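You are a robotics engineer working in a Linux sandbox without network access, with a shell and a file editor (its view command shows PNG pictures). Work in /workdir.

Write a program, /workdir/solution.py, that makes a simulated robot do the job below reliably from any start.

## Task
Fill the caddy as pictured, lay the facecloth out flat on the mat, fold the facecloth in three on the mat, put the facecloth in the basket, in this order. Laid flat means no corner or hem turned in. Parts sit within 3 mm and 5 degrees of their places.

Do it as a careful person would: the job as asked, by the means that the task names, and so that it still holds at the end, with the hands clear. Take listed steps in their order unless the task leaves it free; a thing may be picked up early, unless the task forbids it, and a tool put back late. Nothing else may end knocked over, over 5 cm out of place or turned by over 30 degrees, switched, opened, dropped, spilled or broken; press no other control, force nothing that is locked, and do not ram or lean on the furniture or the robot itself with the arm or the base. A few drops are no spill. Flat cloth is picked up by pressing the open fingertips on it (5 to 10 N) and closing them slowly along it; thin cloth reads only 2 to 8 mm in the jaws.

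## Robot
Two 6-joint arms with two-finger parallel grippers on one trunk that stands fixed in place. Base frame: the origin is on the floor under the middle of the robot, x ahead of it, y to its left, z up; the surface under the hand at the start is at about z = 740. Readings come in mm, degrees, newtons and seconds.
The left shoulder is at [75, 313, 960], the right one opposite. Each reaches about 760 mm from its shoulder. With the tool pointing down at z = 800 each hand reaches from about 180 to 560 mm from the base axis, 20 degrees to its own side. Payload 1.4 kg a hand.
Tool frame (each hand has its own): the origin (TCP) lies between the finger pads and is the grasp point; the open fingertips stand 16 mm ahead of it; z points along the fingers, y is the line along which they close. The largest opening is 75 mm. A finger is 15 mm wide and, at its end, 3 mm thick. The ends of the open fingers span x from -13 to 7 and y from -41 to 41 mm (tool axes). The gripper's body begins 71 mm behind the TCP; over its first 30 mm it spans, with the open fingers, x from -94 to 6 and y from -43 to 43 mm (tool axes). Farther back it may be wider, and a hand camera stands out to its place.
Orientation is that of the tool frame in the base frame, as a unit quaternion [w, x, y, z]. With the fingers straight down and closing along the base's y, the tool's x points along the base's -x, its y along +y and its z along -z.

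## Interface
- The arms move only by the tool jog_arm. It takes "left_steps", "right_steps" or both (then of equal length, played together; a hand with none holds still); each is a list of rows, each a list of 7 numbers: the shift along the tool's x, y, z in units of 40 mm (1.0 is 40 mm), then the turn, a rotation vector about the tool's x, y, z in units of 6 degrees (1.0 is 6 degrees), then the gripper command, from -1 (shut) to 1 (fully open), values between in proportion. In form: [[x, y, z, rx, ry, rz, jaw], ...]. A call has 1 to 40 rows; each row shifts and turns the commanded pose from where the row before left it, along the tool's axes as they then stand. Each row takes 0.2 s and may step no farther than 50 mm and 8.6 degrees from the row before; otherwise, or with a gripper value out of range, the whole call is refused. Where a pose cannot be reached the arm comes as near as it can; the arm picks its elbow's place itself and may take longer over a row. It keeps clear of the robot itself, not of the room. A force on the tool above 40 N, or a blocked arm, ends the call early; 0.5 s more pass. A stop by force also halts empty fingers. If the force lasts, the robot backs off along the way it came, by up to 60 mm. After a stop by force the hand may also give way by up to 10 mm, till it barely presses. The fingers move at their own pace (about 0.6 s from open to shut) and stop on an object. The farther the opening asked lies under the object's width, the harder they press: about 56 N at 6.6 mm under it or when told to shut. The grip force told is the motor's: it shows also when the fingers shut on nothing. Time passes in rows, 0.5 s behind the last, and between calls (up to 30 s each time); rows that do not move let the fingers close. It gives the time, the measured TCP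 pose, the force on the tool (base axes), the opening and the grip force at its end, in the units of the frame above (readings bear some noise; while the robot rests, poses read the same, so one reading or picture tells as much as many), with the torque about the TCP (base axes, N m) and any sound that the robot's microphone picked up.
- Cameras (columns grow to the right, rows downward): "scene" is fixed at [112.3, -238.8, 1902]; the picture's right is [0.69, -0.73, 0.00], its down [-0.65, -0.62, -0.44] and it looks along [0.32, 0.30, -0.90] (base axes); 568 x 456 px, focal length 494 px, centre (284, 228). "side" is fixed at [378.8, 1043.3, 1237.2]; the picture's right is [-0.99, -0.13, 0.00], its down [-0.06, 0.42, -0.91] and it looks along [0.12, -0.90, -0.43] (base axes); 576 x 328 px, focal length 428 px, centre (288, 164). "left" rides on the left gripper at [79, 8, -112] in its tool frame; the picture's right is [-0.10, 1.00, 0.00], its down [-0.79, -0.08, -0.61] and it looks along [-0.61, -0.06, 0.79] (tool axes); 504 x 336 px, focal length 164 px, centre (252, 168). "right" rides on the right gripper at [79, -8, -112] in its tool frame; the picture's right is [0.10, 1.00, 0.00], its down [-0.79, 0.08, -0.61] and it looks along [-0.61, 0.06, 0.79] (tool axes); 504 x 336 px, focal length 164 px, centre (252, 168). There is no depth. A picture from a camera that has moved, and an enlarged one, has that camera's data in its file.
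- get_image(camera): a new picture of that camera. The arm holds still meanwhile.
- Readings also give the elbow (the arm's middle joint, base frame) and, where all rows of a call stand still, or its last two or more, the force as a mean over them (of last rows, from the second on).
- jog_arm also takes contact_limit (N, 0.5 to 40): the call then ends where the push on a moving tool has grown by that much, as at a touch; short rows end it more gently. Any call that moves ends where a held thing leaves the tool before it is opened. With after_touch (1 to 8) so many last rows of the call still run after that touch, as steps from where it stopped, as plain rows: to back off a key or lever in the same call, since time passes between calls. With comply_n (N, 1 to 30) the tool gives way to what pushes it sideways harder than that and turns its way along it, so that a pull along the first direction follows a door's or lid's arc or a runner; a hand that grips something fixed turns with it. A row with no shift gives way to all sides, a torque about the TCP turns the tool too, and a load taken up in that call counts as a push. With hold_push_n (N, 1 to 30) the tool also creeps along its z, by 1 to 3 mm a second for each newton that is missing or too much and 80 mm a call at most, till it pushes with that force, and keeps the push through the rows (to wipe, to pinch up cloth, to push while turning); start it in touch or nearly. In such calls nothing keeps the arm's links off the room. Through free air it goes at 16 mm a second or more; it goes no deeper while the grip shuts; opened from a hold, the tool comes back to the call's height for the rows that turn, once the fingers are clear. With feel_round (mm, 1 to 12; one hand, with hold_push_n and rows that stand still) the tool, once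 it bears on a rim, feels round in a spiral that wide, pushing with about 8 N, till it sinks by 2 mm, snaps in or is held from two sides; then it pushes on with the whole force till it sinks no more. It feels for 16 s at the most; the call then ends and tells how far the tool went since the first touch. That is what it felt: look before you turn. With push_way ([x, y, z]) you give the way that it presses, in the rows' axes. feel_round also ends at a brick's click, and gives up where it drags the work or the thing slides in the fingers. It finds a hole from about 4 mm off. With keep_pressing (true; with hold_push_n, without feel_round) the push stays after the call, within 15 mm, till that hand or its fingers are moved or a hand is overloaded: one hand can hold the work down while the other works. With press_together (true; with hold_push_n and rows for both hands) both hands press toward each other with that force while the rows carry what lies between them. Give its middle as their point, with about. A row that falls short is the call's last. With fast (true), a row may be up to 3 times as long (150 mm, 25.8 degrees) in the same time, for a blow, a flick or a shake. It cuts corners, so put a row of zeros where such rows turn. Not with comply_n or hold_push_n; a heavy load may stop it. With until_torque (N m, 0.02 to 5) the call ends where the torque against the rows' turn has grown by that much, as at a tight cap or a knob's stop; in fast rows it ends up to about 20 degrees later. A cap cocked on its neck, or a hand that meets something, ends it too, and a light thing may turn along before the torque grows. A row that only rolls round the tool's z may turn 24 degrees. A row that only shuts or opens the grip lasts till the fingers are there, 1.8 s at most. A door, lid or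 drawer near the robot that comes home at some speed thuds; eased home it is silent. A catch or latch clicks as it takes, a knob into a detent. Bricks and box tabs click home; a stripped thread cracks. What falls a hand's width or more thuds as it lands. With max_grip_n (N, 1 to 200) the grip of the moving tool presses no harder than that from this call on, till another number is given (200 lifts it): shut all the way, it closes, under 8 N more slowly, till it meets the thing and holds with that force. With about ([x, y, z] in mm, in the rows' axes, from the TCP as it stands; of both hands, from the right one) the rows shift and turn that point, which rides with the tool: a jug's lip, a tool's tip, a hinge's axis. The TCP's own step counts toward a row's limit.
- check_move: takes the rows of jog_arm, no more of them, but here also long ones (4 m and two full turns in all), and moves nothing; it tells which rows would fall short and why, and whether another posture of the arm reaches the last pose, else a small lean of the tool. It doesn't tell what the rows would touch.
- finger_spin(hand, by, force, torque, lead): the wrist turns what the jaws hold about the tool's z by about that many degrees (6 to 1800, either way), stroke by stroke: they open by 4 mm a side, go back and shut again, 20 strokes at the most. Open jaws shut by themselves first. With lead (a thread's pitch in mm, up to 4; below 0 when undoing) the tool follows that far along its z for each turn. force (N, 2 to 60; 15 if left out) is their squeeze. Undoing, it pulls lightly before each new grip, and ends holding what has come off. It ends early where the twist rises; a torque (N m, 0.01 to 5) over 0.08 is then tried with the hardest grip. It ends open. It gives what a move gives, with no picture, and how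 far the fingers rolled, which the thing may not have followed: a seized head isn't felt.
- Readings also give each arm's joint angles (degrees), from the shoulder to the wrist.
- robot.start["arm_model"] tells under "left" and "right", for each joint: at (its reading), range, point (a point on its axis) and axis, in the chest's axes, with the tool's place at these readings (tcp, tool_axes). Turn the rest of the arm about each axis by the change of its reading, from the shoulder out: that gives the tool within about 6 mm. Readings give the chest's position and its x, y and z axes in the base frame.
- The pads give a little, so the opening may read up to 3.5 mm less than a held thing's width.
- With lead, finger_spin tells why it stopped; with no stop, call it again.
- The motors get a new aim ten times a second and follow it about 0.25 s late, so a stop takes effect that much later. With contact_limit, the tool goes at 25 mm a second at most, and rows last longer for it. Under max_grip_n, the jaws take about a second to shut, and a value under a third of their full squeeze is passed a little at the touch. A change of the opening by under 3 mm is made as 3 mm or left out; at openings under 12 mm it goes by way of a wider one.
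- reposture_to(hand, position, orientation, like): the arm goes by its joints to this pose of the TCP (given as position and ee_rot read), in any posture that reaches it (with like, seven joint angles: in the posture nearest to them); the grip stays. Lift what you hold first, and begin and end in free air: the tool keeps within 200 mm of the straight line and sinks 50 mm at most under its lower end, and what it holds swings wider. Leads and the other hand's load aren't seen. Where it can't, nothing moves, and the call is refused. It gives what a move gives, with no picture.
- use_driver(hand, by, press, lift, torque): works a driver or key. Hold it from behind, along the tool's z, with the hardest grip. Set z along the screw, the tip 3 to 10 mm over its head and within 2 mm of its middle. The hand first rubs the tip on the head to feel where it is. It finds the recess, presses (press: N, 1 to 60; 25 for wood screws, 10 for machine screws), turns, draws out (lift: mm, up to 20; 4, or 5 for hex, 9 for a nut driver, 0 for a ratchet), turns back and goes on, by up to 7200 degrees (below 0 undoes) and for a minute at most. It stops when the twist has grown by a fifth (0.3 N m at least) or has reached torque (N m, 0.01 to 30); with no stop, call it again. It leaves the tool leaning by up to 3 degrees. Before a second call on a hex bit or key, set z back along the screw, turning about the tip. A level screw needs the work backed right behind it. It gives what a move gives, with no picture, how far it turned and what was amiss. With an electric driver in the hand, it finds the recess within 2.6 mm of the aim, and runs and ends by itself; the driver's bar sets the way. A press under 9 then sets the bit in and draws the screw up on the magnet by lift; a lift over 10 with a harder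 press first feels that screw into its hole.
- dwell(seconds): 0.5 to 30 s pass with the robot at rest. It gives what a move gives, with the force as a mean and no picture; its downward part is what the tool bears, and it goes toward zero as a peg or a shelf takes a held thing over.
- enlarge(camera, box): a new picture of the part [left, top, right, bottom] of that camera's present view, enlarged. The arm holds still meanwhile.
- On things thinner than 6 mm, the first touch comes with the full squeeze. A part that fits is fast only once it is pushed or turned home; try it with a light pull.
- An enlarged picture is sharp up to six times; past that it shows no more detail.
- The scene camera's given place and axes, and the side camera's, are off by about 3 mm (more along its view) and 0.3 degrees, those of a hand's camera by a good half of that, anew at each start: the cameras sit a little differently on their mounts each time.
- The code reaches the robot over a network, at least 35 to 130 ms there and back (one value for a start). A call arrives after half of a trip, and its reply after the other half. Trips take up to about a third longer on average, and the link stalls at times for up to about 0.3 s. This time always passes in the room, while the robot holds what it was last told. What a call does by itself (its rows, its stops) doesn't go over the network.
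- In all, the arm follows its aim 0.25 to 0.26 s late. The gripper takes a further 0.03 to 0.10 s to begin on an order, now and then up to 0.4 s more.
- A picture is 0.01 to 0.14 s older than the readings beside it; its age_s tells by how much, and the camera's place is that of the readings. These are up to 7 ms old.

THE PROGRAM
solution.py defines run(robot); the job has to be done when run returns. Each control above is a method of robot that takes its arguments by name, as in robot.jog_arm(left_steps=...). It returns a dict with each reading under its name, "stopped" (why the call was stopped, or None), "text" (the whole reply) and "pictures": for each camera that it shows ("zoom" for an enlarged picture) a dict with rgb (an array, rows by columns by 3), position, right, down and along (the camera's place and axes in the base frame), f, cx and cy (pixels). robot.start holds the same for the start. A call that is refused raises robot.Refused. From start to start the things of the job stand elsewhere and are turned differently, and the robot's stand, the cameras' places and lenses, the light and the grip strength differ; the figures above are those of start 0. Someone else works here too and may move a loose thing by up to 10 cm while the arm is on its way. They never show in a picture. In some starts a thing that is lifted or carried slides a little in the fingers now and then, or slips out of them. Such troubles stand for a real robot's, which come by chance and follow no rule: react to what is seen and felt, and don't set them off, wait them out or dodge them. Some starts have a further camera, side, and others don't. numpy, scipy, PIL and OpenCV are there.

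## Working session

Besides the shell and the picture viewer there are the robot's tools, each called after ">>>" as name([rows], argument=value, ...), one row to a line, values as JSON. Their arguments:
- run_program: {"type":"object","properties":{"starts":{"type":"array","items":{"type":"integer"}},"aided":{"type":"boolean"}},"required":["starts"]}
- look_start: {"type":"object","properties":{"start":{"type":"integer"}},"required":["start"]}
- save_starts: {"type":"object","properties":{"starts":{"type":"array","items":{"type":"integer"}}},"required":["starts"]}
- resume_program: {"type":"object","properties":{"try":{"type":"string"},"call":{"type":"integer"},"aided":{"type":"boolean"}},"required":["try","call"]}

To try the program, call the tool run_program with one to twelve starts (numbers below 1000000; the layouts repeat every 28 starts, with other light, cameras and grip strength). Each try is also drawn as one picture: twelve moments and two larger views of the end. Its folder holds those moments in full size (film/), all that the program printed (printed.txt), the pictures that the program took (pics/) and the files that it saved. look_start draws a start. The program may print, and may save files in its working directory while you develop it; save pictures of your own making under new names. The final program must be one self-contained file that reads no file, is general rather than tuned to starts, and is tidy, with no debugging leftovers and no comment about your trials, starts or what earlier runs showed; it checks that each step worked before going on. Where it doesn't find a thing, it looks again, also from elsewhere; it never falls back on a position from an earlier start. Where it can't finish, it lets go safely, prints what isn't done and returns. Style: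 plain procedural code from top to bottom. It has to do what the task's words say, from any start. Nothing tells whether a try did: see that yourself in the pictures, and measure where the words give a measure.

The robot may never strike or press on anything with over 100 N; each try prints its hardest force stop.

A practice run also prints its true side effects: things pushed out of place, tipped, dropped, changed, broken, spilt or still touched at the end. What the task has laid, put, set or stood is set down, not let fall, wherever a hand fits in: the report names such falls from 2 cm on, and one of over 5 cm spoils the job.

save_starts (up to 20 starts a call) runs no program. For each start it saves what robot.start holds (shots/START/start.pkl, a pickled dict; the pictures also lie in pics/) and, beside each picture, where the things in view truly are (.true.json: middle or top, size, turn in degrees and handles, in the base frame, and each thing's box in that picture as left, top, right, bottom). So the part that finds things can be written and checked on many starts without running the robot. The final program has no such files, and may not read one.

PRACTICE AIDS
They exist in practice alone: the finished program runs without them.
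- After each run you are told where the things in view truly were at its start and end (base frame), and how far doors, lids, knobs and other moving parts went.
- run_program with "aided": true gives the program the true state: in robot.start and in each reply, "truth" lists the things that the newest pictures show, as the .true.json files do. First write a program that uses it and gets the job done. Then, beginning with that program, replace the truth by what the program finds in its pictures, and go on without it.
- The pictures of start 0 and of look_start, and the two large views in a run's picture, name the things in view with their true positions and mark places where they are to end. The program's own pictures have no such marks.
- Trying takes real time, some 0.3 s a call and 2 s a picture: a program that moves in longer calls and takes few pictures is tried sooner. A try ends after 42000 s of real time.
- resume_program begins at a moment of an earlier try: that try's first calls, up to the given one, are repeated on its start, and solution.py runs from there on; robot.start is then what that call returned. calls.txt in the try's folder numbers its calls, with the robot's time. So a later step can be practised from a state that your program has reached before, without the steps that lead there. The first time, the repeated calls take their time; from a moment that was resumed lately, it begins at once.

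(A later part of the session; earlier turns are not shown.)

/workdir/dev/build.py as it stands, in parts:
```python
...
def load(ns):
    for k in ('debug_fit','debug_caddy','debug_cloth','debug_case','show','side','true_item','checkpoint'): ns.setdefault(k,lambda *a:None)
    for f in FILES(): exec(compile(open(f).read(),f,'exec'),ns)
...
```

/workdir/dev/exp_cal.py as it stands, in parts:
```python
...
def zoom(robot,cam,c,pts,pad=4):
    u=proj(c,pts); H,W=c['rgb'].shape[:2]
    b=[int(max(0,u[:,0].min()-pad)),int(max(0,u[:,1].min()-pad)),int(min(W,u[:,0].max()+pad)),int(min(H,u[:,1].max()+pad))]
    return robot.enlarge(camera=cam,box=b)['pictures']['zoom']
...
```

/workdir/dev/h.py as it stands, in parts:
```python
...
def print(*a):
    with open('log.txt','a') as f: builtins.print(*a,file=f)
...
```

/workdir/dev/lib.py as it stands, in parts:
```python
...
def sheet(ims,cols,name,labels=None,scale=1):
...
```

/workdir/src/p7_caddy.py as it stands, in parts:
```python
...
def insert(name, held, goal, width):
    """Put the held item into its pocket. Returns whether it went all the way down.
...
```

View /workdir/v/a.png

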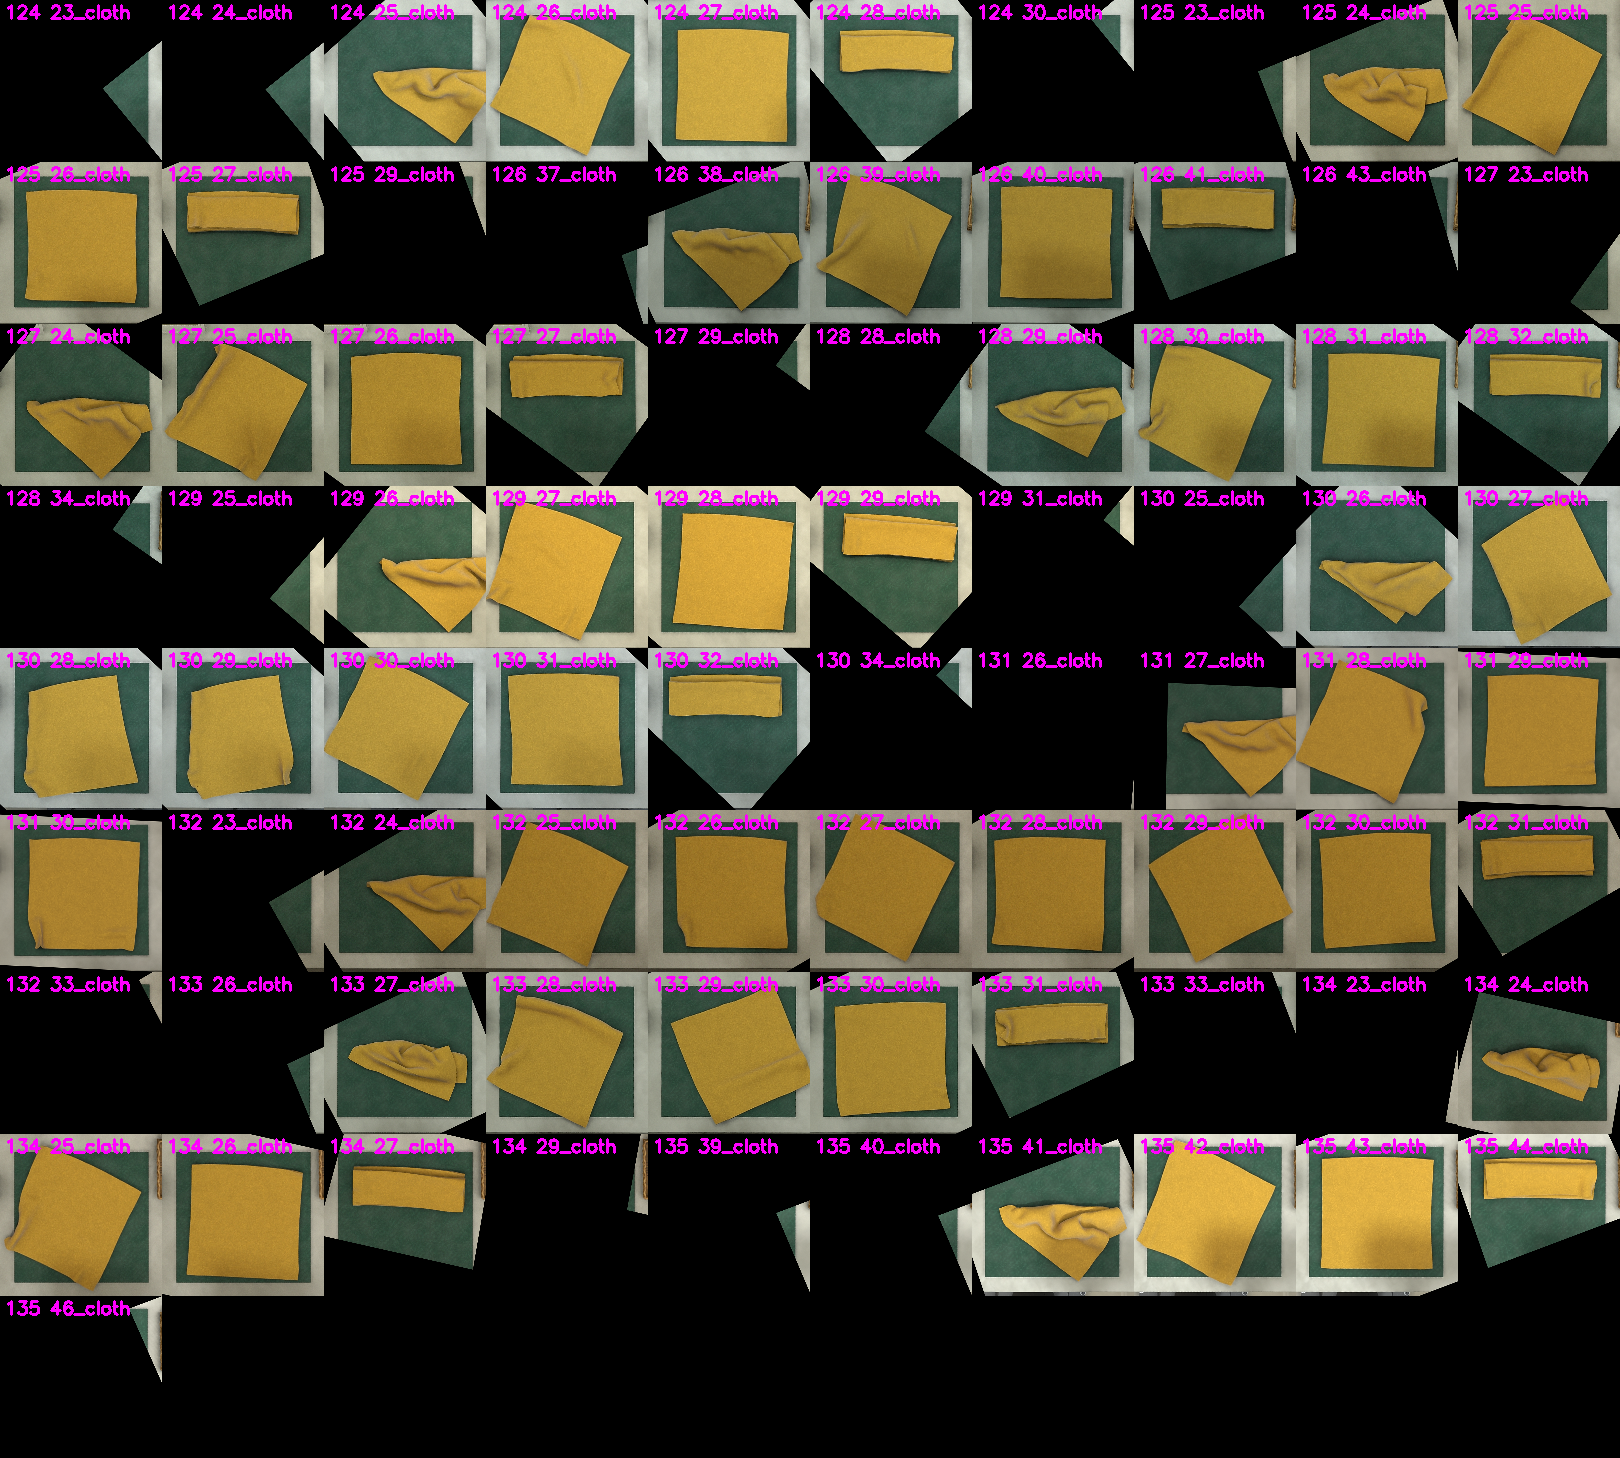

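```bash
cd /workdir && for d in runs/017_start*; do echo "== $d"; grep -E "^(PLAN|held change|swept|sunk|caddy fit)" $d/log.txt | sed 's/array//g' | awk '/^PLAN/{printf "%s\n",$0;next} /^caddy fit/{c=$(NF-1)"/"$NF;next} /^held change/{h=$0;next} /^swept/{print "   ",c,substr(h,13),"\n          ",$0;next}' ; done > /tmp/ins.txt; for s in 126 128 135 130; do awk -v s="start$s" '/^==/{on=index($0,s)} on' /tmp/ins.txt | cut -c1-150; done
```

```text
== runs/017_start126
PLAN shampoo True 0 5 [558.1 316.  746. ] True 37.7
    150/214 [-3.1  0.4  2.3] [-0.1 -0.   0.2] foot [-2.4  1.  10.9] TRUE [-9.   1.  12.5] tilt 6 yaw -154.0 
           swept shampoo [ -1.   -0.7 -15.1] TRUE [ -1.   -1.  -12.5] tilt 1 yaw -155.0 62.9
PLAN lotion True 15 5 [557.8 275.  746. ] True 73.0
    128/184 [-2.1  0.7  2. ] [ 0.4  0.4 -0.2] foot [-3.9  1.5  8.9] TRUE [-11.    2.   10.5] tilt 7 yaw -135.0 
           swept lotion [  0.3   1.1 -15.1] TRUE [ -2.   -2.  -12.5] tilt 1 yaw -135.0 97.9
PLAN soap True -98 12 [557.4 235.  746. ] True 108.1
PLAN soap False 16 36 [354.   73.9 744. ] True 129.8
PLAN soap True 52 12 [557.4 235.  746. ] True 160.9
    93/116 [ 1.8 -0.2  2. ] [-0.4  1.6  0.3] foot [-4.8 -1.2 10.4] TRUE [-7. -5. 11.] tilt 172 yaw 90.0 
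           swept soap [ 2.1  1.2 -2.9] TRUE [ 1. -1. -1.] tilt 178 yaw 90.0 187.7
    96/120 [-0.2 -0.1  0.1] [-0.1 -0.2 -0. ] foot [-3.8 -1.7 14.3] TRUE [-7. -5. 15.] tilt 172 yaw 90.0 
           swept soap [ 3.6  1.1 -3.6] TRUE [ 2. -1. -1.] tilt 178 yaw 90.0 199.6
    100/126 [ 0.  -1.7 -0.6] [-0.   0.3  0.4] foot [-3.7 -2.3 13.8] TRUE [-7. -6. 15.] tilt 172 yaw 90.0 
           swept soap [ 1.5 -0.4 -3.4] TRUE [ 0. -1. -1.] tilt 178 yaw 90.0 208.5
    91/115 [ 0.1 -0.6 -0.7] [-0.3 -0.4 -0.1] foot [-4.  -0.9 12.3] TRUE [-7. -5. 13.] tilt 172 yaw 90.0 
           swept soap [ 5.3  2.  -0.6] TRUE [4. 3. 1.] tilt 178 yaw 90.0 218.2
    95/128 [0.6 2.  0.7] [ 0.6  1.3 -0.4] foot [-4.5  1.7 12.4] TRUE [-7. -1. 13.] tilt 172 yaw 90.0 
           swept soap [ 2.8  3.7 -2.1] TRUE [1. 2. 1.] tilt 178 yaw 90.0 227.2
PLAN soap True 0 12 [557.4 235.  746. ] True 246.9
    94/117 [-0.8 -0.3  1.5] [-0.1  0.3 -0.1] foot [-3.4 -2.3 10.7] TRUE [-6. -6. 12.] tilt 172 yaw 90.0 
           swept soap [ -0.2   0.9 -13.8] TRUE [ -1.  -1. -12.] tilt 180 yaw 90.0 271.1
PLAN dental kit True 6 12 [557. 194. 746.] True 281.2
    62/78 [-2.4 -1.2  3.3] [-0.3  0.2 -0.1] foot [ 6.  -3.7 18.2] TRUE [-4.  -9.  22.5] tilt 10 yaw -90.0 
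           swept dental kit [  1.5   1.1 -12.6] TRUE [-2.   0.  -6.5] tilt 1 yaw -90.0 305.5
== runs/017_start128
PLAN shampoo True 0 5 [548.1 368.3 746. ] True 37.5
    137/180 [ 3.2 -1.8  3.8] [-0.6  0.1  0.2] foot [-6.3 -3.2  5.6] TRUE [-10.   -5.    2.5] tilt 6 yaw 90.0 
           swept shampoo [ -0.6  -1.  -14.6] TRUE [  0.    0.  -16.5] tilt 0 yaw 90.0 63.9
PLAN lotion True 15 5 [548.1 327.3 746. ] True 73.6
    130/184 [0.5 1.8 1.9] [-0.7  0.1  0.1] foot [-5.3  1.2  8.5] TRUE [-12.    1.    9.5] tilt 6 yaw -14.0 
           swept lotion [ -0.3  -0.2 -14.6] TRUE [ -1.   -1.  -11.5] tilt 1 yaw -14.0 99.7
PLAN soap True 21 5 [548.  287.3 746. ] True 109.5
    75/111 [1.  0.6 4.7] [-0.5  1.5 -0. ] foot [-6.3 -1.1  6.6] TRUE [-9. -5.  8.] tilt 8 yaw -89.0 
           swept soap [ 2.1  0.6 -5.2] TRUE [ 0. -1. -1.] tilt 3 yaw -90.0 134.0
    82/121 [ 0.3 -1.   0.2] [ 0.1 -0.2  0.1] foot [-4.  -2.3 12.2] TRUE [-8. -6. 14.] tilt 9 yaw -89.0 
           swept soap [ -0.1   0.5 -15.3] TRUE [ -1.   0. -12.] tilt 2 yaw -90.0 145.8
PLAN dental kit True 13 5 [547.9 246.3 746. ] True 155.9
    40/60 [1.4 0.8 0.6] [-0.2 -0.5  0.4] foot [-4.8 -1.3 11.9] TRUE [-11.   -7.   12.5] tilt 10 yaw -89.0 
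           swept dental kit [ 3.   0.7 -3.1] TRUE [ 1.  -1.  -0.5] tilt 1 yaw -90.0 176.7
    50/70 [-0.6 -0.5  1.5] [0.1 0.2 0.4] foot [ 2.6 -3.4 14.8] TRUE [-5.  -9.  17.5] tilt 10 yaw -89.0 
           swept dental kit [ 3.1  0.3 -4.3] TRUE [ 1.  -1.  -0.5] tilt 1 yaw -89.0 190.2
    49/65 [ 0.1 -0.3 -0.1] [-0.3  0.7 -0.7] foot [-1.8 -1.4 15.2] TRUE [-9.  -7.  17.5] tilt 10 yaw -88.0 
           swept dental kit [ 2.8 -0.1 -5. ] TRUE [ 0.  -1.  -0.5] tilt 1 yaw -90.0 200.9
    55/70 [ 0.7 -1.3 -0.5] [-0.  -0.5  0.1] foot [ 0.8 -2.  17.6] TRUE [-7.  -8.  19.5] tilt 11 yaw -89.0 
           swept dental kit [ 2.8 -1.6 -4.3] TRUE [ 1.  -1.  -0.5] tilt 1 yaw -90.0 212.5
    51/69 [-0.3  2.   0.1] [-0.1 -0.3 -0.3] foot [-0.6 -1.5 16.2] TRUE [-8.  -7.  18.5] tilt 10 yaw -89.0 
           swept dental kit [  0.3   1.3 -15.2] TRUE [  0.    0.  -11.5] tilt 0 yaw -90.0 226.2
== runs/017_start135
PLAN shampoo True 15 12 [558.2 374.9 746. ] True 37.6
    170/179 [ 1.8 -0.9  3.1] [-0.1 -0.5  0. ] foot [-5.3 -1.2  9.3] TRUE [-12.   -2.    9.5] tilt 6 yaw 23.0 
           swept shampoo [  0.2  -0.5 -13.6] TRUE [  0.   -1.  -11.5] tilt 0 yaw 23.0 63.3
PLAN lotion True 0 12 [558.2 333.9 746. ] True 73.0
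    186/198 [ 0.4 -2.8  2.9] [ 0.2 -0.6  0.4] foot [-2.  -2.9 10.9] TRUE [-8.  -3.  11.5] tilt 7 yaw 102.0 
           swept lotion [ -0.5  -0.5 -11.9] TRUE [  0.    1.  -10.5] tilt 1 yaw 101.0 94.7
PLAN soap True -62 12 [558.2 293.9 746. ] True 104.7
    89/105 [ 2.3 -1.1  3.4] [-0.5  1.1  0.1] foot [-6.1 -1.7  8.8] TRUE [-9. -5. 10.] tilt 8 yaw -89.0 
           swept soap [ 1.6  1.3 -3.2] TRUE [ 1.  0. -1.] tilt 2 yaw -89.0 130.6
    105/127 [-0.1  0.   0. ] [-0.2 -0.1 -0. ] foot [-0.6 -1.5 17.5] TRUE [-4. -5. 18.] tilt 9 yaw -89.0 
           swept soap [ 1.9  0.3 -3.6] TRUE [ 1. -1. -1.] tilt 2 yaw -90.0 142.4
    100/118 [-0.  -0.2 -0.2] [ 0.1  0.1 -0. ] foot [-3.8 -1.3 14.1] TRUE [-7. -4. 15.] tilt 9 yaw -90.0 
           swept soap [ 1.2  0.5 -3.5] TRUE [ 0. -1. -1.] tilt 3 yaw -90.0 152.1
    100/123 [ 0.1 -0.   0.1] [-0.1  0.2 -0.1] foot [-3.2 -1.8 14.7] TRUE [-7. -5. 15.] tilt 9 yaw -89.0 
           swept soap [ 2.1  0.9 -4.2] TRUE [ 1.  0. -1.] tilt 4 yaw -90.0 160.9
    104/125 [-1.   0.3 -0.2] [ 0.1 -1.5  0.2] foot [-1.3 -2.  16.9] TRUE [-5. -5. 18.] tilt 10 yaw -90.0 
           swept soap [ 3.1  3.1 -1.6] TRUE [2. 1. 1.] tilt 2 yaw -90.0 172.6
PLAN soap True 1 12 [558.2 293.9 746. ] True 192.7
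    92/125 [ 0.2 -1.3  1.3] [-0.   0.4  0.7] foot [-4.6 -2.9 11.1] TRUE [-7. -6. 12.] tilt 8 yaw -90.0 
           swept soap [ 0.8  0.5 -2.2] TRUE [ 0. -1.  0.] tilt 1 yaw -89.0 217.1
    96/131 [ 1.  -1.8 -0.5] [-0.5  2.1 -0.3] foot [-4.9 -2.9 12.8] TRUE [-7. -6. 14.] tilt 8 yaw -89.0 
           swept soap [ 5.7  1.1 -0.8] TRUE [4. 2. 1.] tilt 3 yaw -90.0 228.5
    101/118 [ 0.5  0.3 -0.5] [-0.  -0.1 -0.3] foot [-4.7 -1.3 13.6] TRUE [-8. -4. 14.] tilt 9 yaw -90.0 
           swept soap [ 0.5 -0.6 -3.3] TRUE [ 0.  0. -1.] tilt 3 yaw -90.0 237.3
    102/118 [-0.4  0.2  0.4] [ 0.1 -0.7  0. ] foot [-3.1 -1.1 12.7] TRUE [-7. -4. 13.] tilt 9 yaw -90.0 
           swept soap [ 3.1 -0.6 -3.1] TRUE [ 3. -1. -1.] tilt 2 yaw -90.0 247.8
    99/115 [-0.1 -0.2 -0.2] [-0.1  0.2  0.2] foot [-4.6 -0.1 12.2] TRUE [-8. -3. 13.] tilt 9 yaw -89.0 
           swept soap [ 1.7 -1.1 -3.3] TRUE [ 1. -1. -1.] tilt 3 yaw -90.0 257.1
PLAN soap True 0 12 [558.2 293.9 746. ] True 276.9
    101/136 [ 1.2 -1.1  2.4] [-0.2  1.1  0.2] foot [-1.9 -3.6 12. ] TRUE [-5. -7. 13.] tilt 8 yaw -90.0 
           swept soap [ -0.7   0.5 -13.5] TRUE [ -1.  -1. -11.] tilt 1 yaw -90.0 304.7
PLAN dental kit True -18 12 [558.2 252.9 746. ] True 314.8
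    48/59 [ 1.7 -1.1  2.5] [-0.5  1.2  0.1] foot [-4.7 -2.8 12.7] TRUE [-11.   -9.   14.5] tilt 10 yaw -90.0 
           swept dental kit [ -0.6   0.2 -12.8] TRUE [-2.  -1.  -9.5] tilt 2 yaw -90.0 337.9
== runs/017_start130
PLAN shampoo True -15 12 [555.1 371.2 746. ] True 37.5
    154/203 [-2.8 -2.7  3.5] [0.  0.1 0.4] foot [ 0.2 -2.9 10.1] TRUE [-6.  -4.  11.5] tilt 6 yaw -108.0 
           swept shampoo [  0.3   0.5 -15. ] TRUE [ -1.    0.  -13.5] tilt 0 yaw -107.0 65.7
PLAN lotion True 0 12 [554.9 330.2 746. ] True 75.8
    165/203 [-3.8 -0.5  0.8] [ 0.1 -0.2  0.3] foot [ 4.  -0.2 16.3] TRUE [-3.  -1.  16.5] tilt 8 yaw -28.0 
           swept lotion [ -0.3  -0.6 -15.1] TRUE [ -1.   -1.  -12.5] tilt 1 yaw -28.0 103.6
PLAN soap True 44 12 [554.6 290.2 746. ] True 113.1
    88/116 [ 0.4  0.4 -0.6] [-0.3  0.9  0.5] foot [-4.5 -0.8 12.3] TRUE [-7. -5. 13.] tilt 8 yaw 90.0 
           swept soap [ 2.5  2.  -3.1] TRUE [ 2.  0. -1.] tilt 1 yaw 90.0 140.9
    93/118 [-0.1 -1.2 -0.3] [-0.   0.2 -0.1] foot [-2.7 -2.1 13.5] TRUE [-6. -6. 14.] tilt 8 yaw 90.0 
           swept soap [ 6.4  3.7 -1.7] TRUE [5. 2. 1.] tilt 2 yaw 90.0 153.7
    93/120 [-0.   0.9 -0.4] [ 0.6  0.8 -0.3] foot [-3.3 -1.1 14. ] TRUE [-6. -4. 15.] tilt 8 yaw 90.0 
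           swept soap [  0.1   2.7 -15.1] TRUE [ -1.   0. -14.] tilt 1 yaw 89.0 169.1
PLAN dental kit True -28 12 [554.4 249.2 746. ] True 179.9
    53/65 [ 0.2 -0.3  1.9] [-0.3  2.1  0.2] foot [-1.6 -0.9 11.4] TRUE [-9.  -7.  12.5] tilt 10 yaw -90.0 
           swept dental kit [  1.2   2.3 -13.7] TRUE [ -2.    0.  -10.5] tilt 2 yaw -91.0 208.1
```

```bash
cd /workdir && grep -B2 "CHECKPOINT flat" runs/017_start*/log.txt | grep LOOK | cut -c10-; grep -B2 "CHECKPOINT folded" runs/017_start*/log.txt | grep -v "^--" | grep "folded \[" | cut -c10-
```

```text
start124/log.txt-LOOK 27 336 0.989 ([[589, -42, 750], [310, -36, 748], [318, 249, 749], [598, 244, 750]], 1.0, 753.0)
start125/log.txt-LOOK 26 318 0.975 ([[636, -136, 755], [359, -130, 747], [372, 154, 750], [646, 150, 750]], 0.99, 757.0)
start126/log.txt-LOOK 40 440 0.991 ([[603, -186, 750], [324, -188, 748], [324, 101, 747], [607, 100, 750]], 1.0, 755.0)
start127/log.txt-LOOK 26 310 0.976 ([[596, -132, 758], [321, -134, 747], [321, 153, 747], [599, 151, 749]], 0.99, 758.0)
start128/log.txt-LOOK 31 358 0.988 ([[593, -147, 748], [315, -133, 748], [322, 155, 748], [605, 140, 747]], 0.99, 751.0)
start129/log.txt-LOOK 28 316 0.989 ([[579, -55, 760], [306, -29, 749], [324, 256, 748], [607, 231, 748]], 0.99, 760.0)
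start130/log.txt-LOOK 31 470 0.979 ([[604, 164, 747], [604, -123, 756], [323, -134, 748], [326, 155, 748]], 1.0, 756.0)
start131/log.txt-LOOK 29 340 0.974 ([[702, 142, 755], [691, -143, 752], [423, -136, 748], [419, 152, 748]], 0.98, 760.0)
start132/log.txt-LOOK 30 501 0.979 ([[657, -76, 751], [381, -89, 748], [361, 195, 747], [643, 212, 750]], 1.0, 753.0)
start133/log.txt-LOOK 30 390 0.973 ([[683, 104, 749], [693, -183, 747], [423, -195, 747], [400, 88, 748]], 0.99, 757.0)
start134/log.txt-LOOK 26 294 0.994 ([[637, -194, 758], [360, -180, 749], [374, 106, 748], [658, 92, 750]], 1.0, 758.0)
start135/log.txt-LOOK 43 496 0.993 ([[606, -137, 751], [325, -135, 747], [327, 154, 748], [609, 151, 749]], 1.0, 751.0)
start124/log.txt-folded [[586, -43, 750], [494, -42, 761], [490, 239, 761], [596, 243, 750]] 0.38 771.0
start125/log.txt-folded [[635, -135, 755], [539, -130, 764], [548, 148, 767], [644, 150, 749]] 0.37 774.0
start126/log.txt-folded [[603, -186, 750], [500, -184, 759], [509, 101, 759], [604, 101, 750]] 0.38 768.0
start127/log.txt-folded [[592, -133, 758], [504, -122, 762], [496, 154, 758], [600, 151, 749]] 0.38 778.0
start128/log.txt-folded [[592, -147, 749], [513, -124, 758], [500, 134, 761], [603, 141, 747]] 0.36 780.0
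start129/log.txt-folded [[578, -55, 758], [484, -48, 762], [501, 235, 757], [607, 232, 747]] 0.38 774.0
start130/log.txt-folded [[601, 164, 747], [603, -124, 754], [503, -117, 763], [507, 164, 762]] 0.38 769.0
start132/log.txt-folded [[651, -77, 753], [560, -81, 767], [547, 198, 761], [641, 211, 748]] 0.38 769.0
start133/log.txt-folded [[678, 105, 748], [692, -183, 747], [599, -178, 763], [603, 94, 760]] 0.37 776.0
start134/log.txt-folded [[634, -194, 757], [539, -188, 762], [567, 94, 760], [653, 93, 750]] 0.37 773.0
start135/log.txt-folded [[605, -136, 751], [521, -115, 759], [514, 142, 763], [606, 151, 750]] 0.37 773.0
```

```bash
cd /workdir && ls -l --time-style=full-iso runs/017_start124/film.png runs/017_start135/film.png | cut -c30-; grep -n -B4 -A4 "FELL SHORT" runs/017_start126/log.txt | cut -c1-700; awk '/^PLAN/{n=$2} /swept/{k=($NF); z=$0; sub(/.*swept [a-z ]*\[/,"",z); split(z,a,/[ \]]+/); d=(a[1]==""?a[4]:a[3]); t[n]++; if(d<-8) ok[n]++} END{for(n in t) print n,ok[n],t[n]}' /tmp/ins.txt; grep -h "^sunk" runs/017_start*/log.txt | cut -c1-110 | head -20
```

```text
085 1970-01-01 00:00:00.000000000 +0000 runs/017_start124/film.png
030 1970-01-01 00:00:00.000000000 +0000 runs/017_start135/film.png
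140-ACTION spread 106 -28.0 0.6 [(-54, 0, 0), (-51, 0, 0)]
141-shut left 365.3 P [475.1  80.3 764.1] lag [-0.1, 0.29, 1.47, -1.04, -0.17, 0.13] F [-0.86, 0.9, 7.95] w 9.6 36.5 
142-shut right 365.3 P [326.7 -60.3 764.9] lag [0.33, 1.21, 0.08, -1.04, 1.1, 0.68] F [-2.96, -2.45, 8.92] w 3.9 38.0 
143-pinched [5.4, 3.9]
144:FELL SHORT ['clock: 385.7', 'left_grip_width: 60.0', 'left_grip_force: 0.7', 'right_grip_width: 59.1', 'right_grip_force: 0.1']
145-STOPPED 385.7 fell short 8 {'left': (array([411.2, 149.3, 763.2]), array([23.5, 46.8, 89.8, 43. , 89.1, -5.8]), [-2.2, -1.1, 3.2], [[28.0, 47.0, 90.0, 42.0, 90.0, -2.0], [26.0, 47.0, 90.0, 42.0, 90.0, -4.0], [24.0, 47.0, 90.0, 42.0, 90.0, -6.0]]), 'right': (array([311. , -54.3, 765.5]), array([ 36.8,  31.9, 117.3,  23.8,  87.9,  66.3]), [3.3, 5.9, 5.7], [[38.0, 37.0, 111.0, 34.0, 90.0, 67.0], [38.0, 35.0, 114.0, 32.0, 91.0, 66.0], [37.0, 33.0, 118.0, 30.0, 91.0, 65.0]])}
146-stroked left 385.7 P [416.7 148.  763.7] lag [0.0, 0.0, 0.0, 0.0, 0.0, 0.0] F [-2.2, -1.1, 3.2] w 60.0 0.7 
147-stroked right 385.7 P [315.1 -56.9 768.3] lag [0.0, 0.0, 0.0, 0.0, 0.0, 0.0] F [3.3, 5.9, 5.7] w 59.1 0.1 
148:FELL SHORT ['clock: 386.8', 'left_grip_width: 60.0', 'left_grip_force: 0.0', 'right_grip_width: 59.4', 'right_grip_force: 0.0']
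149-STOPPED 386.8 fell short 2 {'left': (array([406.4, 154.7, 773.8]), array([23.3, 45.6, 89.5, 46. , 89.6, -6.1]), [3.3, -1.6, -2.8], [[24.0, 47.0, 90.0, 43.0, 89.0, -6.0]]), 'right': (array([281.9, -83. , 773. ]), array([ 36.7,  30.5, 117.3,  34.6,  89.7,  66.2]), [2.6, 2.8, -2.9], [[37.0, 32.0, 117.0, 24.0, 88.0, 66.0]])}
150-LOOK 39 395 0.893 ([[641, 74, 750], [535, -191, 750], [276, -76, 748], [412, 159, 743]], 0.91, 769.0)
151-flat? 0.893 [(267, 7), (283, 6), (285, 16), (250, 27)] [(60, 10), (88, 3), (93, 2), (95, 2)] 23 -29
152-hem [281.9 -80.1] 286 66 [0.06, 0.03] 0.21
shampoo 12 12
lotion 12 12
dental 12 16
soap 12 31
sunk [  0.3   0.6 -22.6] TRUE [ -1.    1.  -21.5] tilt 0 yaw 178.0 [1.8, 0.4, 3.6]
sunk [  3.7  -0.9 -21.3] TRUE [ -2.    1.  -18.5] tilt 3 yaw 93.0 [0.7, 0.7, 2.0]
sunk [ -0.5   0.7 -21.5] TRUE [ -1.  -1. -20.] tilt 1 yaw 90.0 [-1.0, -0.3, 1.0]
sunk [  0.4   0.1 -19.4] TRUE [ -2.   -1.  -16.5] tilt 2 yaw -90.0 [0.2, 0.2, 1.3]
sunk [  2.3   0.8 -18.6] TRUE [  1.    0.  -17.5] tilt 1 yaw -147.0 [-11.9, -2.4, -0.1]
sunk [ -0.5  -0.8 -23.1] TRUE [  0.    1.  -21.5] tilt 1 yaw 49.0 [-3.6, 0.2, 1.1]
sunk [  2.   -1.8 -16.7] TRUE [  1.  -1. -15.] tilt 0 yaw -90.0 [3.7, 0.8, 1.4]
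sunk [  1.5   0.8 -21.8] TRUE [ -2.   -1.  -17.5] tilt 3 yaw -89.0 [-0.6, 0.4, 1.6]
sunk [  0.6  -0.  -23.9] TRUE [  0.   -1.  -21.5] tilt 0 yaw -154.0 [-0.1, -0.3, 0.5]
sunk [  1.7  -0.5 -23.8] TRUE [ -1.   -2.  -21.5] tilt 1 yaw -135.0 [8.0, -0.4, 2.4]
sunk [  1.   -0.5 -23.4] TRUE [  0.  -1. -21.] tilt 180 yaw 90.0 [1.6, -0.6, 2.3]
sunk [  1.5  -0.6 -21.5] TRUE [ -1.    0.  -15.5] tilt 1 yaw -90.0 [0.2, 0.2, 1.1]
sunk [  0.4   1.1 -20.8] TRUE [  1.   -1.  -21.5] tilt 2 yaw 130.0 [1.4, -0.3, 2.9]
sunk [  0.5   0.  -22.3] TRUE [  0.    0.  -21.5] tilt 0 yaw 69.0 [0.6, 1.4, 2.1]
sunk [  0.1  -0.4 -22.1] TRUE [ -1.   0. -20.] tilt 1 yaw 90.0 [-6.0, -0.1, 0.8]
sunk [  0.8  -0.5 -21.6] TRUE [  0.   -1.  -20.5] tilt 0 yaw -90.0 [3.5, -0.4, 1.7]
sunk [ -0.6   0.4 -20.4] TRUE [  0.    0.  -21.5] tilt 0 yaw 90.0 [-0.1, -0.5, 3.4]
sunk [  1.2   1.6 -23. ] TRUE [ -1.    0.  -20.5] tilt 1 yaw -14.0 [0.0, -0.4, 1.0]
sunk [  0.9   0.8 -24.4] TRUE [  0.   0. -21.] tilt 2 yaw -90.0 [5.3, -0.1, 3.4]
sunk [  1.3   0.2 -24.4] TRUE [  0.    0.  -21.5] tilt 0 yaw -90.0 [5.8, -2.0, 0.4]
```

```bash
cd /workdir && for s in 124 126 128 135; do grep -A4 "ACTION drag" runs/017_start$s/log.txt | grep -E "ACTION|STOPPED|shut|pinched" | cut -c1-330; done; grep -A5 "ACTION fold" runs/017_start131/log.txt | cut -c1-300;  grep -h -B3 "^SET DOWN" runs/017_start13[13]/log.txt | cut -c1-200; grep -h "^PLAN" runs/017_start13[13]/log.txt
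```

```text
ACTION drag right [ 416.9 -142.7] [457.5 149.7] 3 57 0
STOPPED 194.9 stopped in row 6 (right hand): the held thing left the tool; the commanded pose is now the measured one 8 {'right': (array([ 416.1, -150.7,  762.1]), array([ 26.4,  49. ,  86.6,  46.6,  91.5, -27.7]), [-0.2, 0.6, 0.7], [[26.0, 50.0, 88.0, 46.0, 91.0, -28.0], [26.0, 50.0, 88.0, 46.0, 91.0, -28.0], [26.0, 50.0, 88.0,
shut right 196.1 P [ 421.  -146.1  764. ] lag [-0.07, -0.0, 0.0, 0.0, -0.01, 0.0] F [-0.58, -0.42, 1.67] w 0.0 23.0 
pinched [0.0]
ACTION drag right [ 412.6 -139.5] [457.5 149.7] 3 53 0
shut right 221.2 P [ 413.9 -144.3  763.2] lag [0.03, 1.05, 0.21, -0.14, -1.14, -0.15] F [-1.52, -1.06, 7.17] w 6.8 34.9 
pinched [4.4]
ACTION drag right [ 346.7 -334.8] [459.   63.9] 3 68 0
STOPPED 329.9 stopped in row 6 (right hand): the held thing left the tool; the commanded pose is now the measured one 8 {'right': (array([ 351.1, -341. ,  763. ]), array([  1.3,  27.7, 125.8,  26. ,  92.6, -65.6]), [-0.5, 0.4, 1.8], [[2.0, 30.0, 126.0, 26.0, 91.0, -65.0], [2.0, 30.0, 126.0, 26.0, 91.0, -65.0], [2.0, 30.0, 126.0,
shut right 331.8 P [ 354.8 -345.3  765.5] lag [0.07, 0.0, -0.02, 0.08, 0.02, -0.0] F [0.0, 0.3, 1.75] w 3.9 37.6 
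pinched [3.9]
ACTION drag right [ 404.8 -264. ] [451.7 116.1] 3 74 0
STOPPED 251.6 stopped in row 6 (right hand): the held thing left the tool; the commanded pose is now the measured one 8 {'right': (array([ 415.9, -263.5,  762.9]), array([ 12.1,  36.7, 108.8,  31.8,  90.2, -61. ]), [0.1, -0.3, 1.9], [[12.0, 38.0, 110.0, 32.0, 89.0, -61.0], [12.0, 38.0, 110.0, 32.0, 89.0, -61.0], [12.0, 38.0, 110
shut right 252.7 P [ 416.5 -267.4  766.1] lag [-0.1, 0.26, 0.14, 0.15, -0.09, 0.01] F [-0.56, 0.03, 3.89] w 3.6 31.4 
pinched [3.5]
ACTION drag right [ 347.8 -267. ] [463.3 122.3] 3 90 0
shut right 364.6 P [ 355.1 -271.2  761.2] lag [0.07, 1.13, 0.52, 0.42, -0.78, 0.08] F [-0.59, 0.28, 6.55] w 0.0 30.9 
pinched [0.0]
ACTION drag right [ 334.  -266.1] [463.3 122.3] 3 105 0
shut right 390.9 P [ 341.8 -269.5  760.2] lag [-0.15, 1.23, 0.39, 0.56, -0.47, -0.09] F [0.04, -0.02, 4.92] w 3.2 50.8 
pinched [3.2]
ACTION fold [24, 24] [27, 21]
shut left 357.7 P [441.1 114.3 764. ] lag [0.26, 1.3, -0.41, 0.74, -0.43, 0.8] F [-3.17, 2.83, 7.1] w 4.0 33.7 
shut right 357.7 P [ 444.9 -104.4  762.9] lag [0.64, 1.67, -1.21, 1.33, -0.68, 1.03] F [-3.61, -4.27, 7.69] w 2.4 33.0 
pinched [4.0, 2.4]
STOPPED 362.4 stopped in row 3 (right hand): the held thing left the tool; the commanded pose is now the measured one 10 {'left': (array([445.2, 114.6, 789.2]), array([23.5, 48.1, 80. , 46.7, 90.1, 22.2]), [-0.6, 1.3, -0.5], [[28.0, 34.0, 108.0, 17.0, 99.0, 26.0], [22.0, 53.0, 72.0, 54.0, 88.0, 21.0
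LOST CLOTH stopped in row 3 (right hand): the held thing left the tool; the commanded pose is now the measured one [4.0, 0.0]
PLAN dental kit False -27 5 [453.4 129.9 744. ] True 113.8
sight 16 dental kit (array([535.8, 331.8, 739.3]), array([  0. ,   0. , 154.3])) 0.99
gripped left 126.9 P [532.2 332.2 800.1] lag [0.01, -1.08, 0.43, -0.07, -0.32, 0.3] F [3.08, 0.23, -0.31] w 19.2 19.4 
SET DOWN
--
PLAN dental kit False -20 5 [454.8  81.8 744. ] True 110.0
sight 16 dental kit (array([512.1, 269.4, 738.6]), array([  0.,   0., 162.])) 1.0
gripped left 122.3 P [505.7 271.3 801.3] lag [-0.18, 0.74, -0.33, -0.02, -0.37, 0.37] F [0.07, -0.23, 0.84] w 19.2 18.2 
SET DOWN
PLAN shampoo True 0 32 [652.2 372.9 746. ] True 38.1
PLAN lotion True 30 32 [652.4 331.9 746. ] True 74.5
PLAN dental kit False -27 5 [453.4 129.9 744. ] True 113.8
PLAN soap True -61 32 [652.6 291.9 746. ] True 143.0
PLAN dental kit True -1 32 [652.9 250.9 746. ] True 180.2
PLAN shampoo True 30 32 [656.1 324.3 746. ] True 38.1
PLAN lotion True 0 32 [656.  283.3 746. ] True 73.8
PLAN dental kit False -20 5 [454.8  81.8 744. ] True 110.0
PLAN soap True -1 32 [655.9 243.3 746. ] True 138.1
PLAN dental kit True 0 32 [655.9 202.3 746. ] True 175.2
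```

```bash
cd /workdir && ls runs/017_start*/s*_folded.png && python3 - <<'EOF'
import sys; sys.path.insert(0,'/workdir/dev')
from lib import *
fs=sorted(glob.glob('runs/017_start*/s*_folded.png'))
ims=[cv2.resize(np.array(Image.open(f).convert('RGB')),(520,300)) for f in fs]
sheet(ims,3,'v/a.png',[f[14:17] for f in fs])
EOF
```

```text
runs/017_start124/s29_folded.png
runs/017_start125/s28_folded.png
runs/017_start126/s42_folded.png
runs/017_start127/s28_folded.png
runs/017_start128/s33_folded.png
runs/017_start129/s30_folded.png
runs/017_start130/s33_folded.png
runs/017_start131/s31_folded.png
runs/017_start132/s32_folded.png
runs/017_start133/s32_folded.png
runs/017_start134/s28_folded.png
runs/017_start135/s45_folded.png
```

View /workdir/v/a.png

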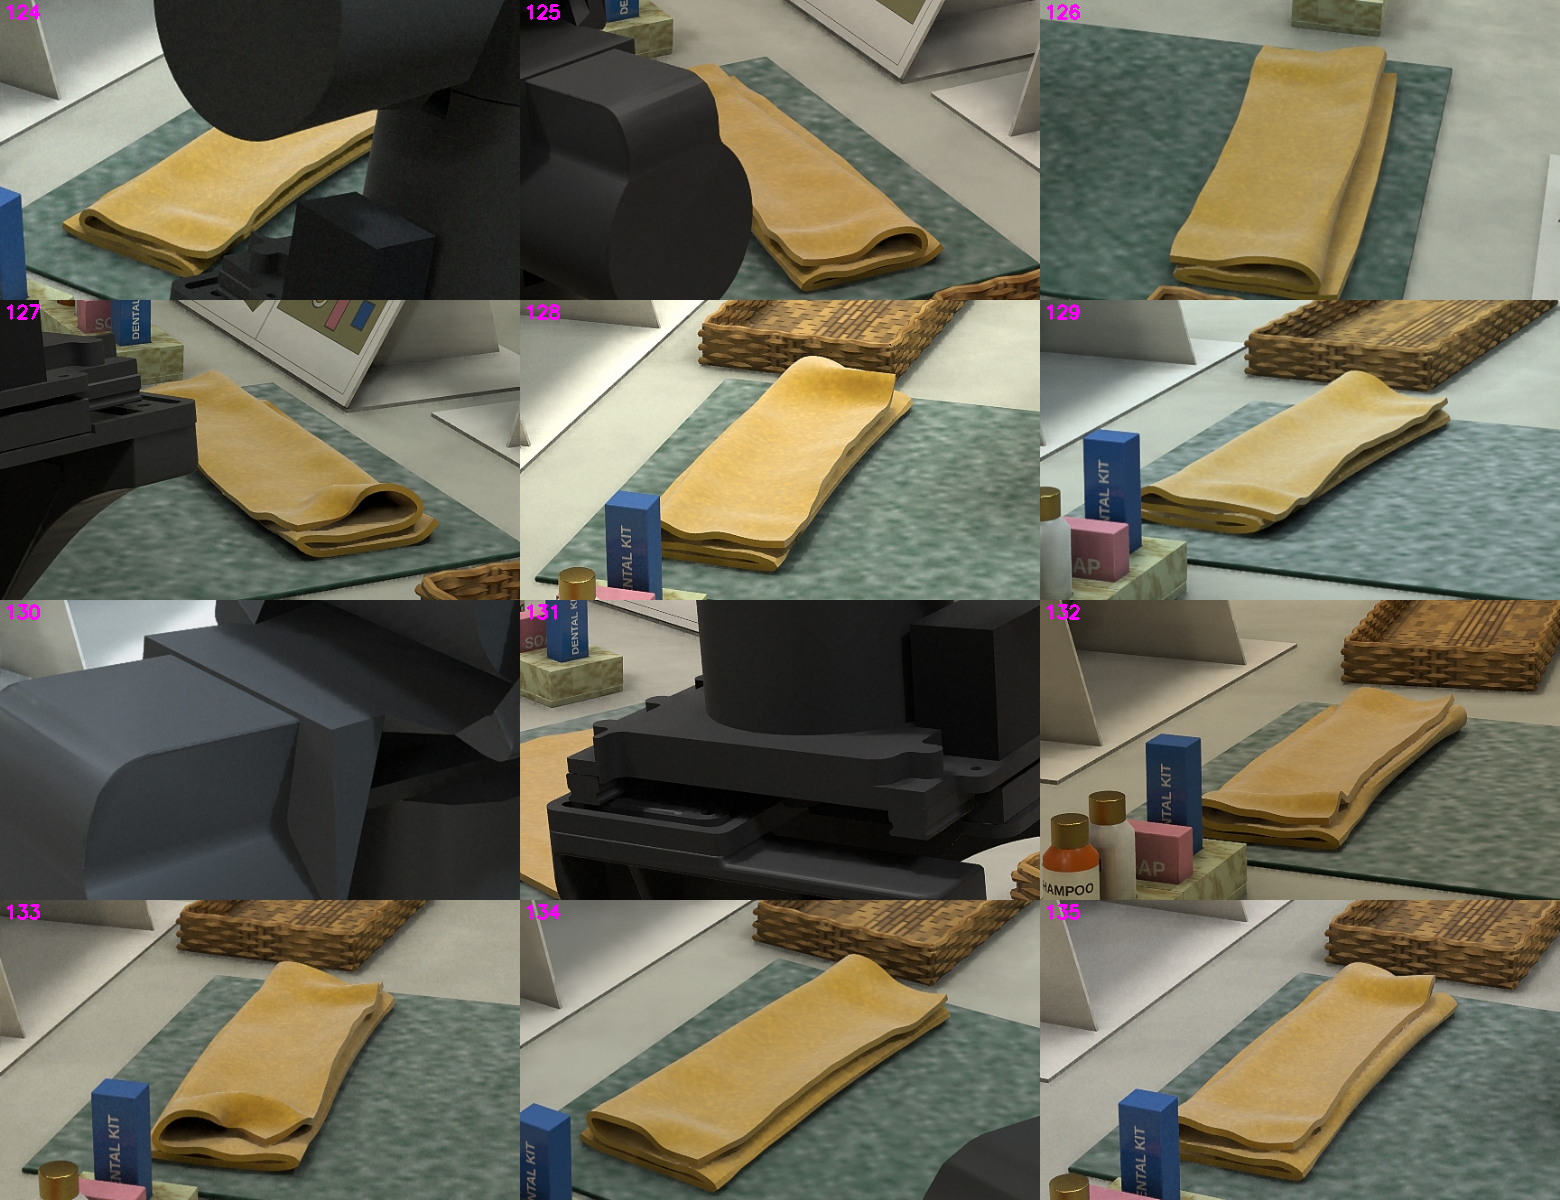

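```bash
cd /workdir && ls runs/017_start127/ | head -20; ls runs/017_start127/film runs/017_start127/pics | head -40; ls v | head -40
```

```text
calls.txt
ck_caddy.pkl
ck_flat.pkl
ck_folded.pkl
film
film.png
log.txt
pics
printed.txt
s01_search.pkl
s01_search.png
s02_search.pkl
s02_search.png
s03_search.pkl
s03_search.png
s04_search.pkl
s04_search.png
s05_sight.pkl
s05_sight.png
s06_held.pkl
runs/017_start127/film:
00_0s.png
01_15s.png
02_42s.png
03_65s.png
04_91s.png
05_115s.png
06_155s.png
07_183s.png
08_230s.png
09_281s.png
10_344s.png
11_386s.png

runs/017_start127/pics:
000_left.json
000_left.png
000_right.json
000_right.png
000_scene.json
000_scene.png
000_side.json
000_side.png
002_scene.json
002_scene.png
003_zoom.json
003_zoom.png
004_scene.json
004_scene.png
005_zoom.json
005_zoom.png
006_zoom.json
006_zoom.png
009_left.json
009_left.png
011_left.json
011_left.png
014_left.json
014_left.png
016_left.json
a.png
b.png
```

View /workdir/runs/017_start127/film.png

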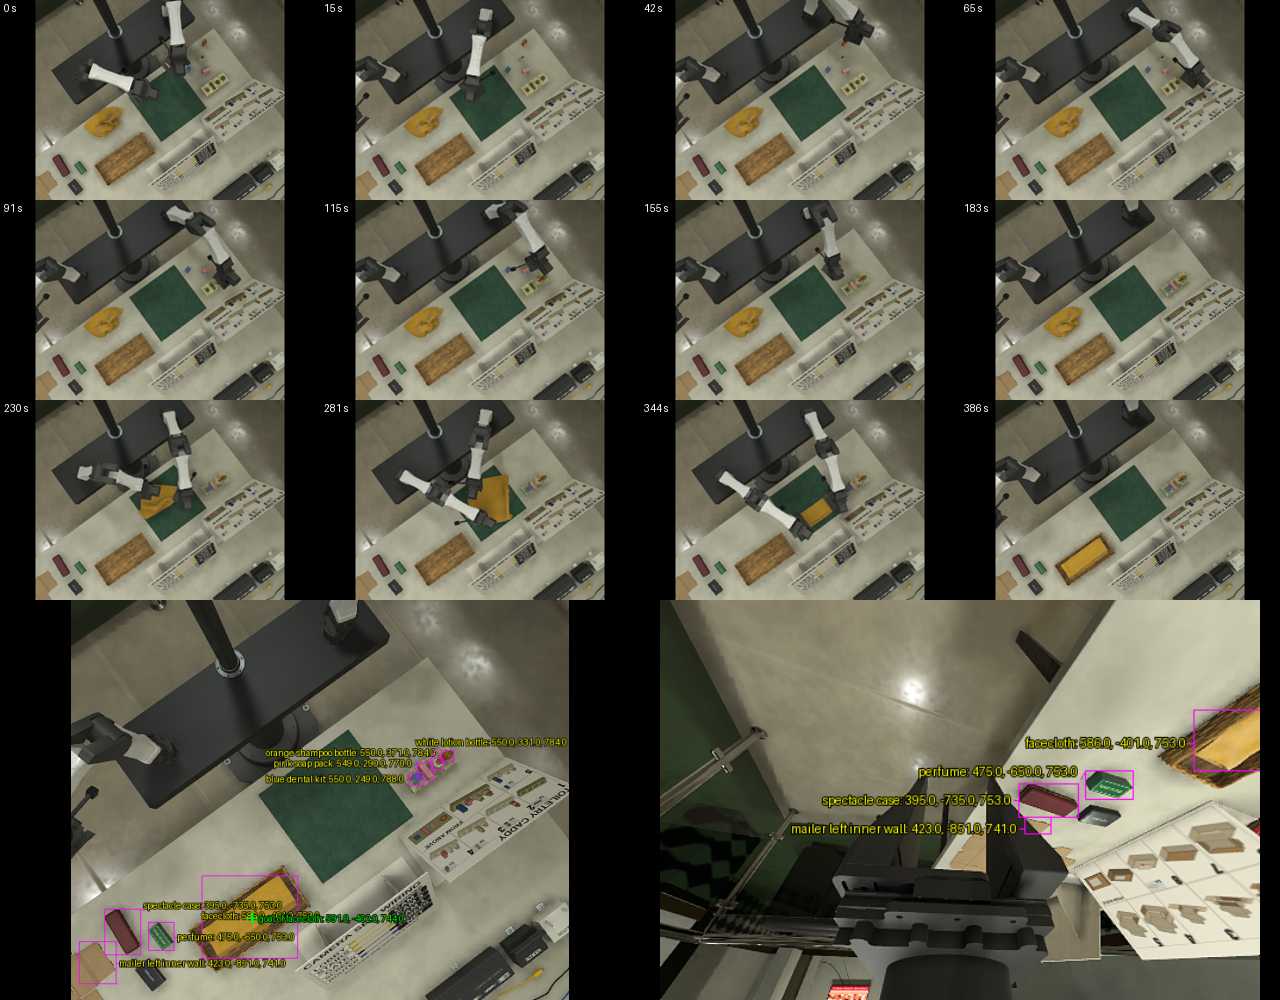

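```bash
cd /workdir && ls shots/0 shots/0/pics 2>/dev/null | head -20; python3 -c "
import json,glob
for f in glob.glob('shots/0/pics/*scene*.true.json'):
    for t in json.load(open(f)): print(t)
" | cut -c1-300; ls runs/00[1-3]*/ | head -60
```

```text
shots/0:
pics
start.pkl

shots/0/pics:
000_left.json
000_left.png
000_left.true.json
000_right.json
000_right.png
000_right.true.json
000_scene.json
000_scene.png
000_scene.true.json
000_side.json
000_side.png
000_side.true.json
time_s
things
calls.txt
film
film.png
pics
printed.txt
solution.py
```

```bash
cd /workdir && python3 -c "
import json
d=json.load(open('shots/0/pics/000_scene.true.json'))
for t in d['things']: print(t)
" | cut -c1-260; ls runs/001*/pics runs/002*/pics 2>/dev/null| grep png | head -30; python3 - <<'EOF'
import sys; sys.path.insert(0,'/workdir/dev')
from lib import *
fs=sorted(glob.glob('runs/001*/pics/*zoom.png'))
print(fs)
if fs: sheet([cv2.resize(np.array(Image.open(f).convert('RGB')),(760,560)) for f in fs[:6]],2,'v/a.png',[f[-12:] for f in fs[:6]])
EOF
```

```text
{'name': 'orange shampoo bottle', 'centre': [450.0, 361.0, 778.0], 'size': [28.0, 28.0, 77.0], 'yaw': -56.0, 'tilt': 0, 'foot_top_z': [740.0, 817.0], 'box': [198, 181, 212, 203]}
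{'name': 'white lotion bottle', 'centre': [350.0, 526.0, 778.0], 'size': [28.0, 28.0, 77.0], 'yaw': -179.0, 'tilt': 0, 'foot_top_z': [740.0, 817.0], 'box': [128, 168, 144, 190]}
{'name': 'pink soap pack', 'centre': [414.0, 277.0, 764.0], 'size': [18.0, 50.0, 48.0], 'yaw': -91.0, 'tilt': 0, 'foot_top_z': [740.0, 788.0], 'box': [207, 211, 228, 235]}
{'name': 'blue dental kit', 'centre': [365.0, 333.0, 782.0], 'size': [20.0, 25.0, 85.0], 'yaw': -75.0, 'tilt': 0, 'foot_top_z': [740.0, 825.0], 'box': [179, 205, 196, 231]}
{'name': 'facecloth', 'centre': [386.0, -306.0, 758.0], 'corners': [[404.0, -398.0, 771.0], [397.0, -166.0, 743.0], [358.0, -187.0, 743.0], [280.0, -412.0, 746.0]], 'top_z': 803.0, 'own_corners': [[407.0, -306.0, 743.0], [367.0, -394.0, 743.0], [280.0, -412.0,
{'name': 'mat', 'top': [470.0, 60.0, 744.0], 'size': [350.0, 340.0], 'yaw': -90.0}
{'name': 'basket', 'top': [580.0, -305.0, 744.0], 'size': [332.0, 142.0], 'yaw': -87.0}
{'name': 'basket', 'centre': [580.0, -305.0, 756.0], 'size': [340.0, 150.0, 32.0], 'yaw': -87.0, 'tilt': 0, 'foot_top_z': [740.0, 772.0], 'box': [361, 262, 522, 407]}
{'name': 'onyx caddy', 'centre': [550.0, 360.0, 754.0], 'size': [170.0, 66.0, 28.0], 'yaw': -90.0, 'tilt': 0, 'foot_top_z': [740.0, 768.0], 'box': [203, 146, 264, 202]}
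[]
```

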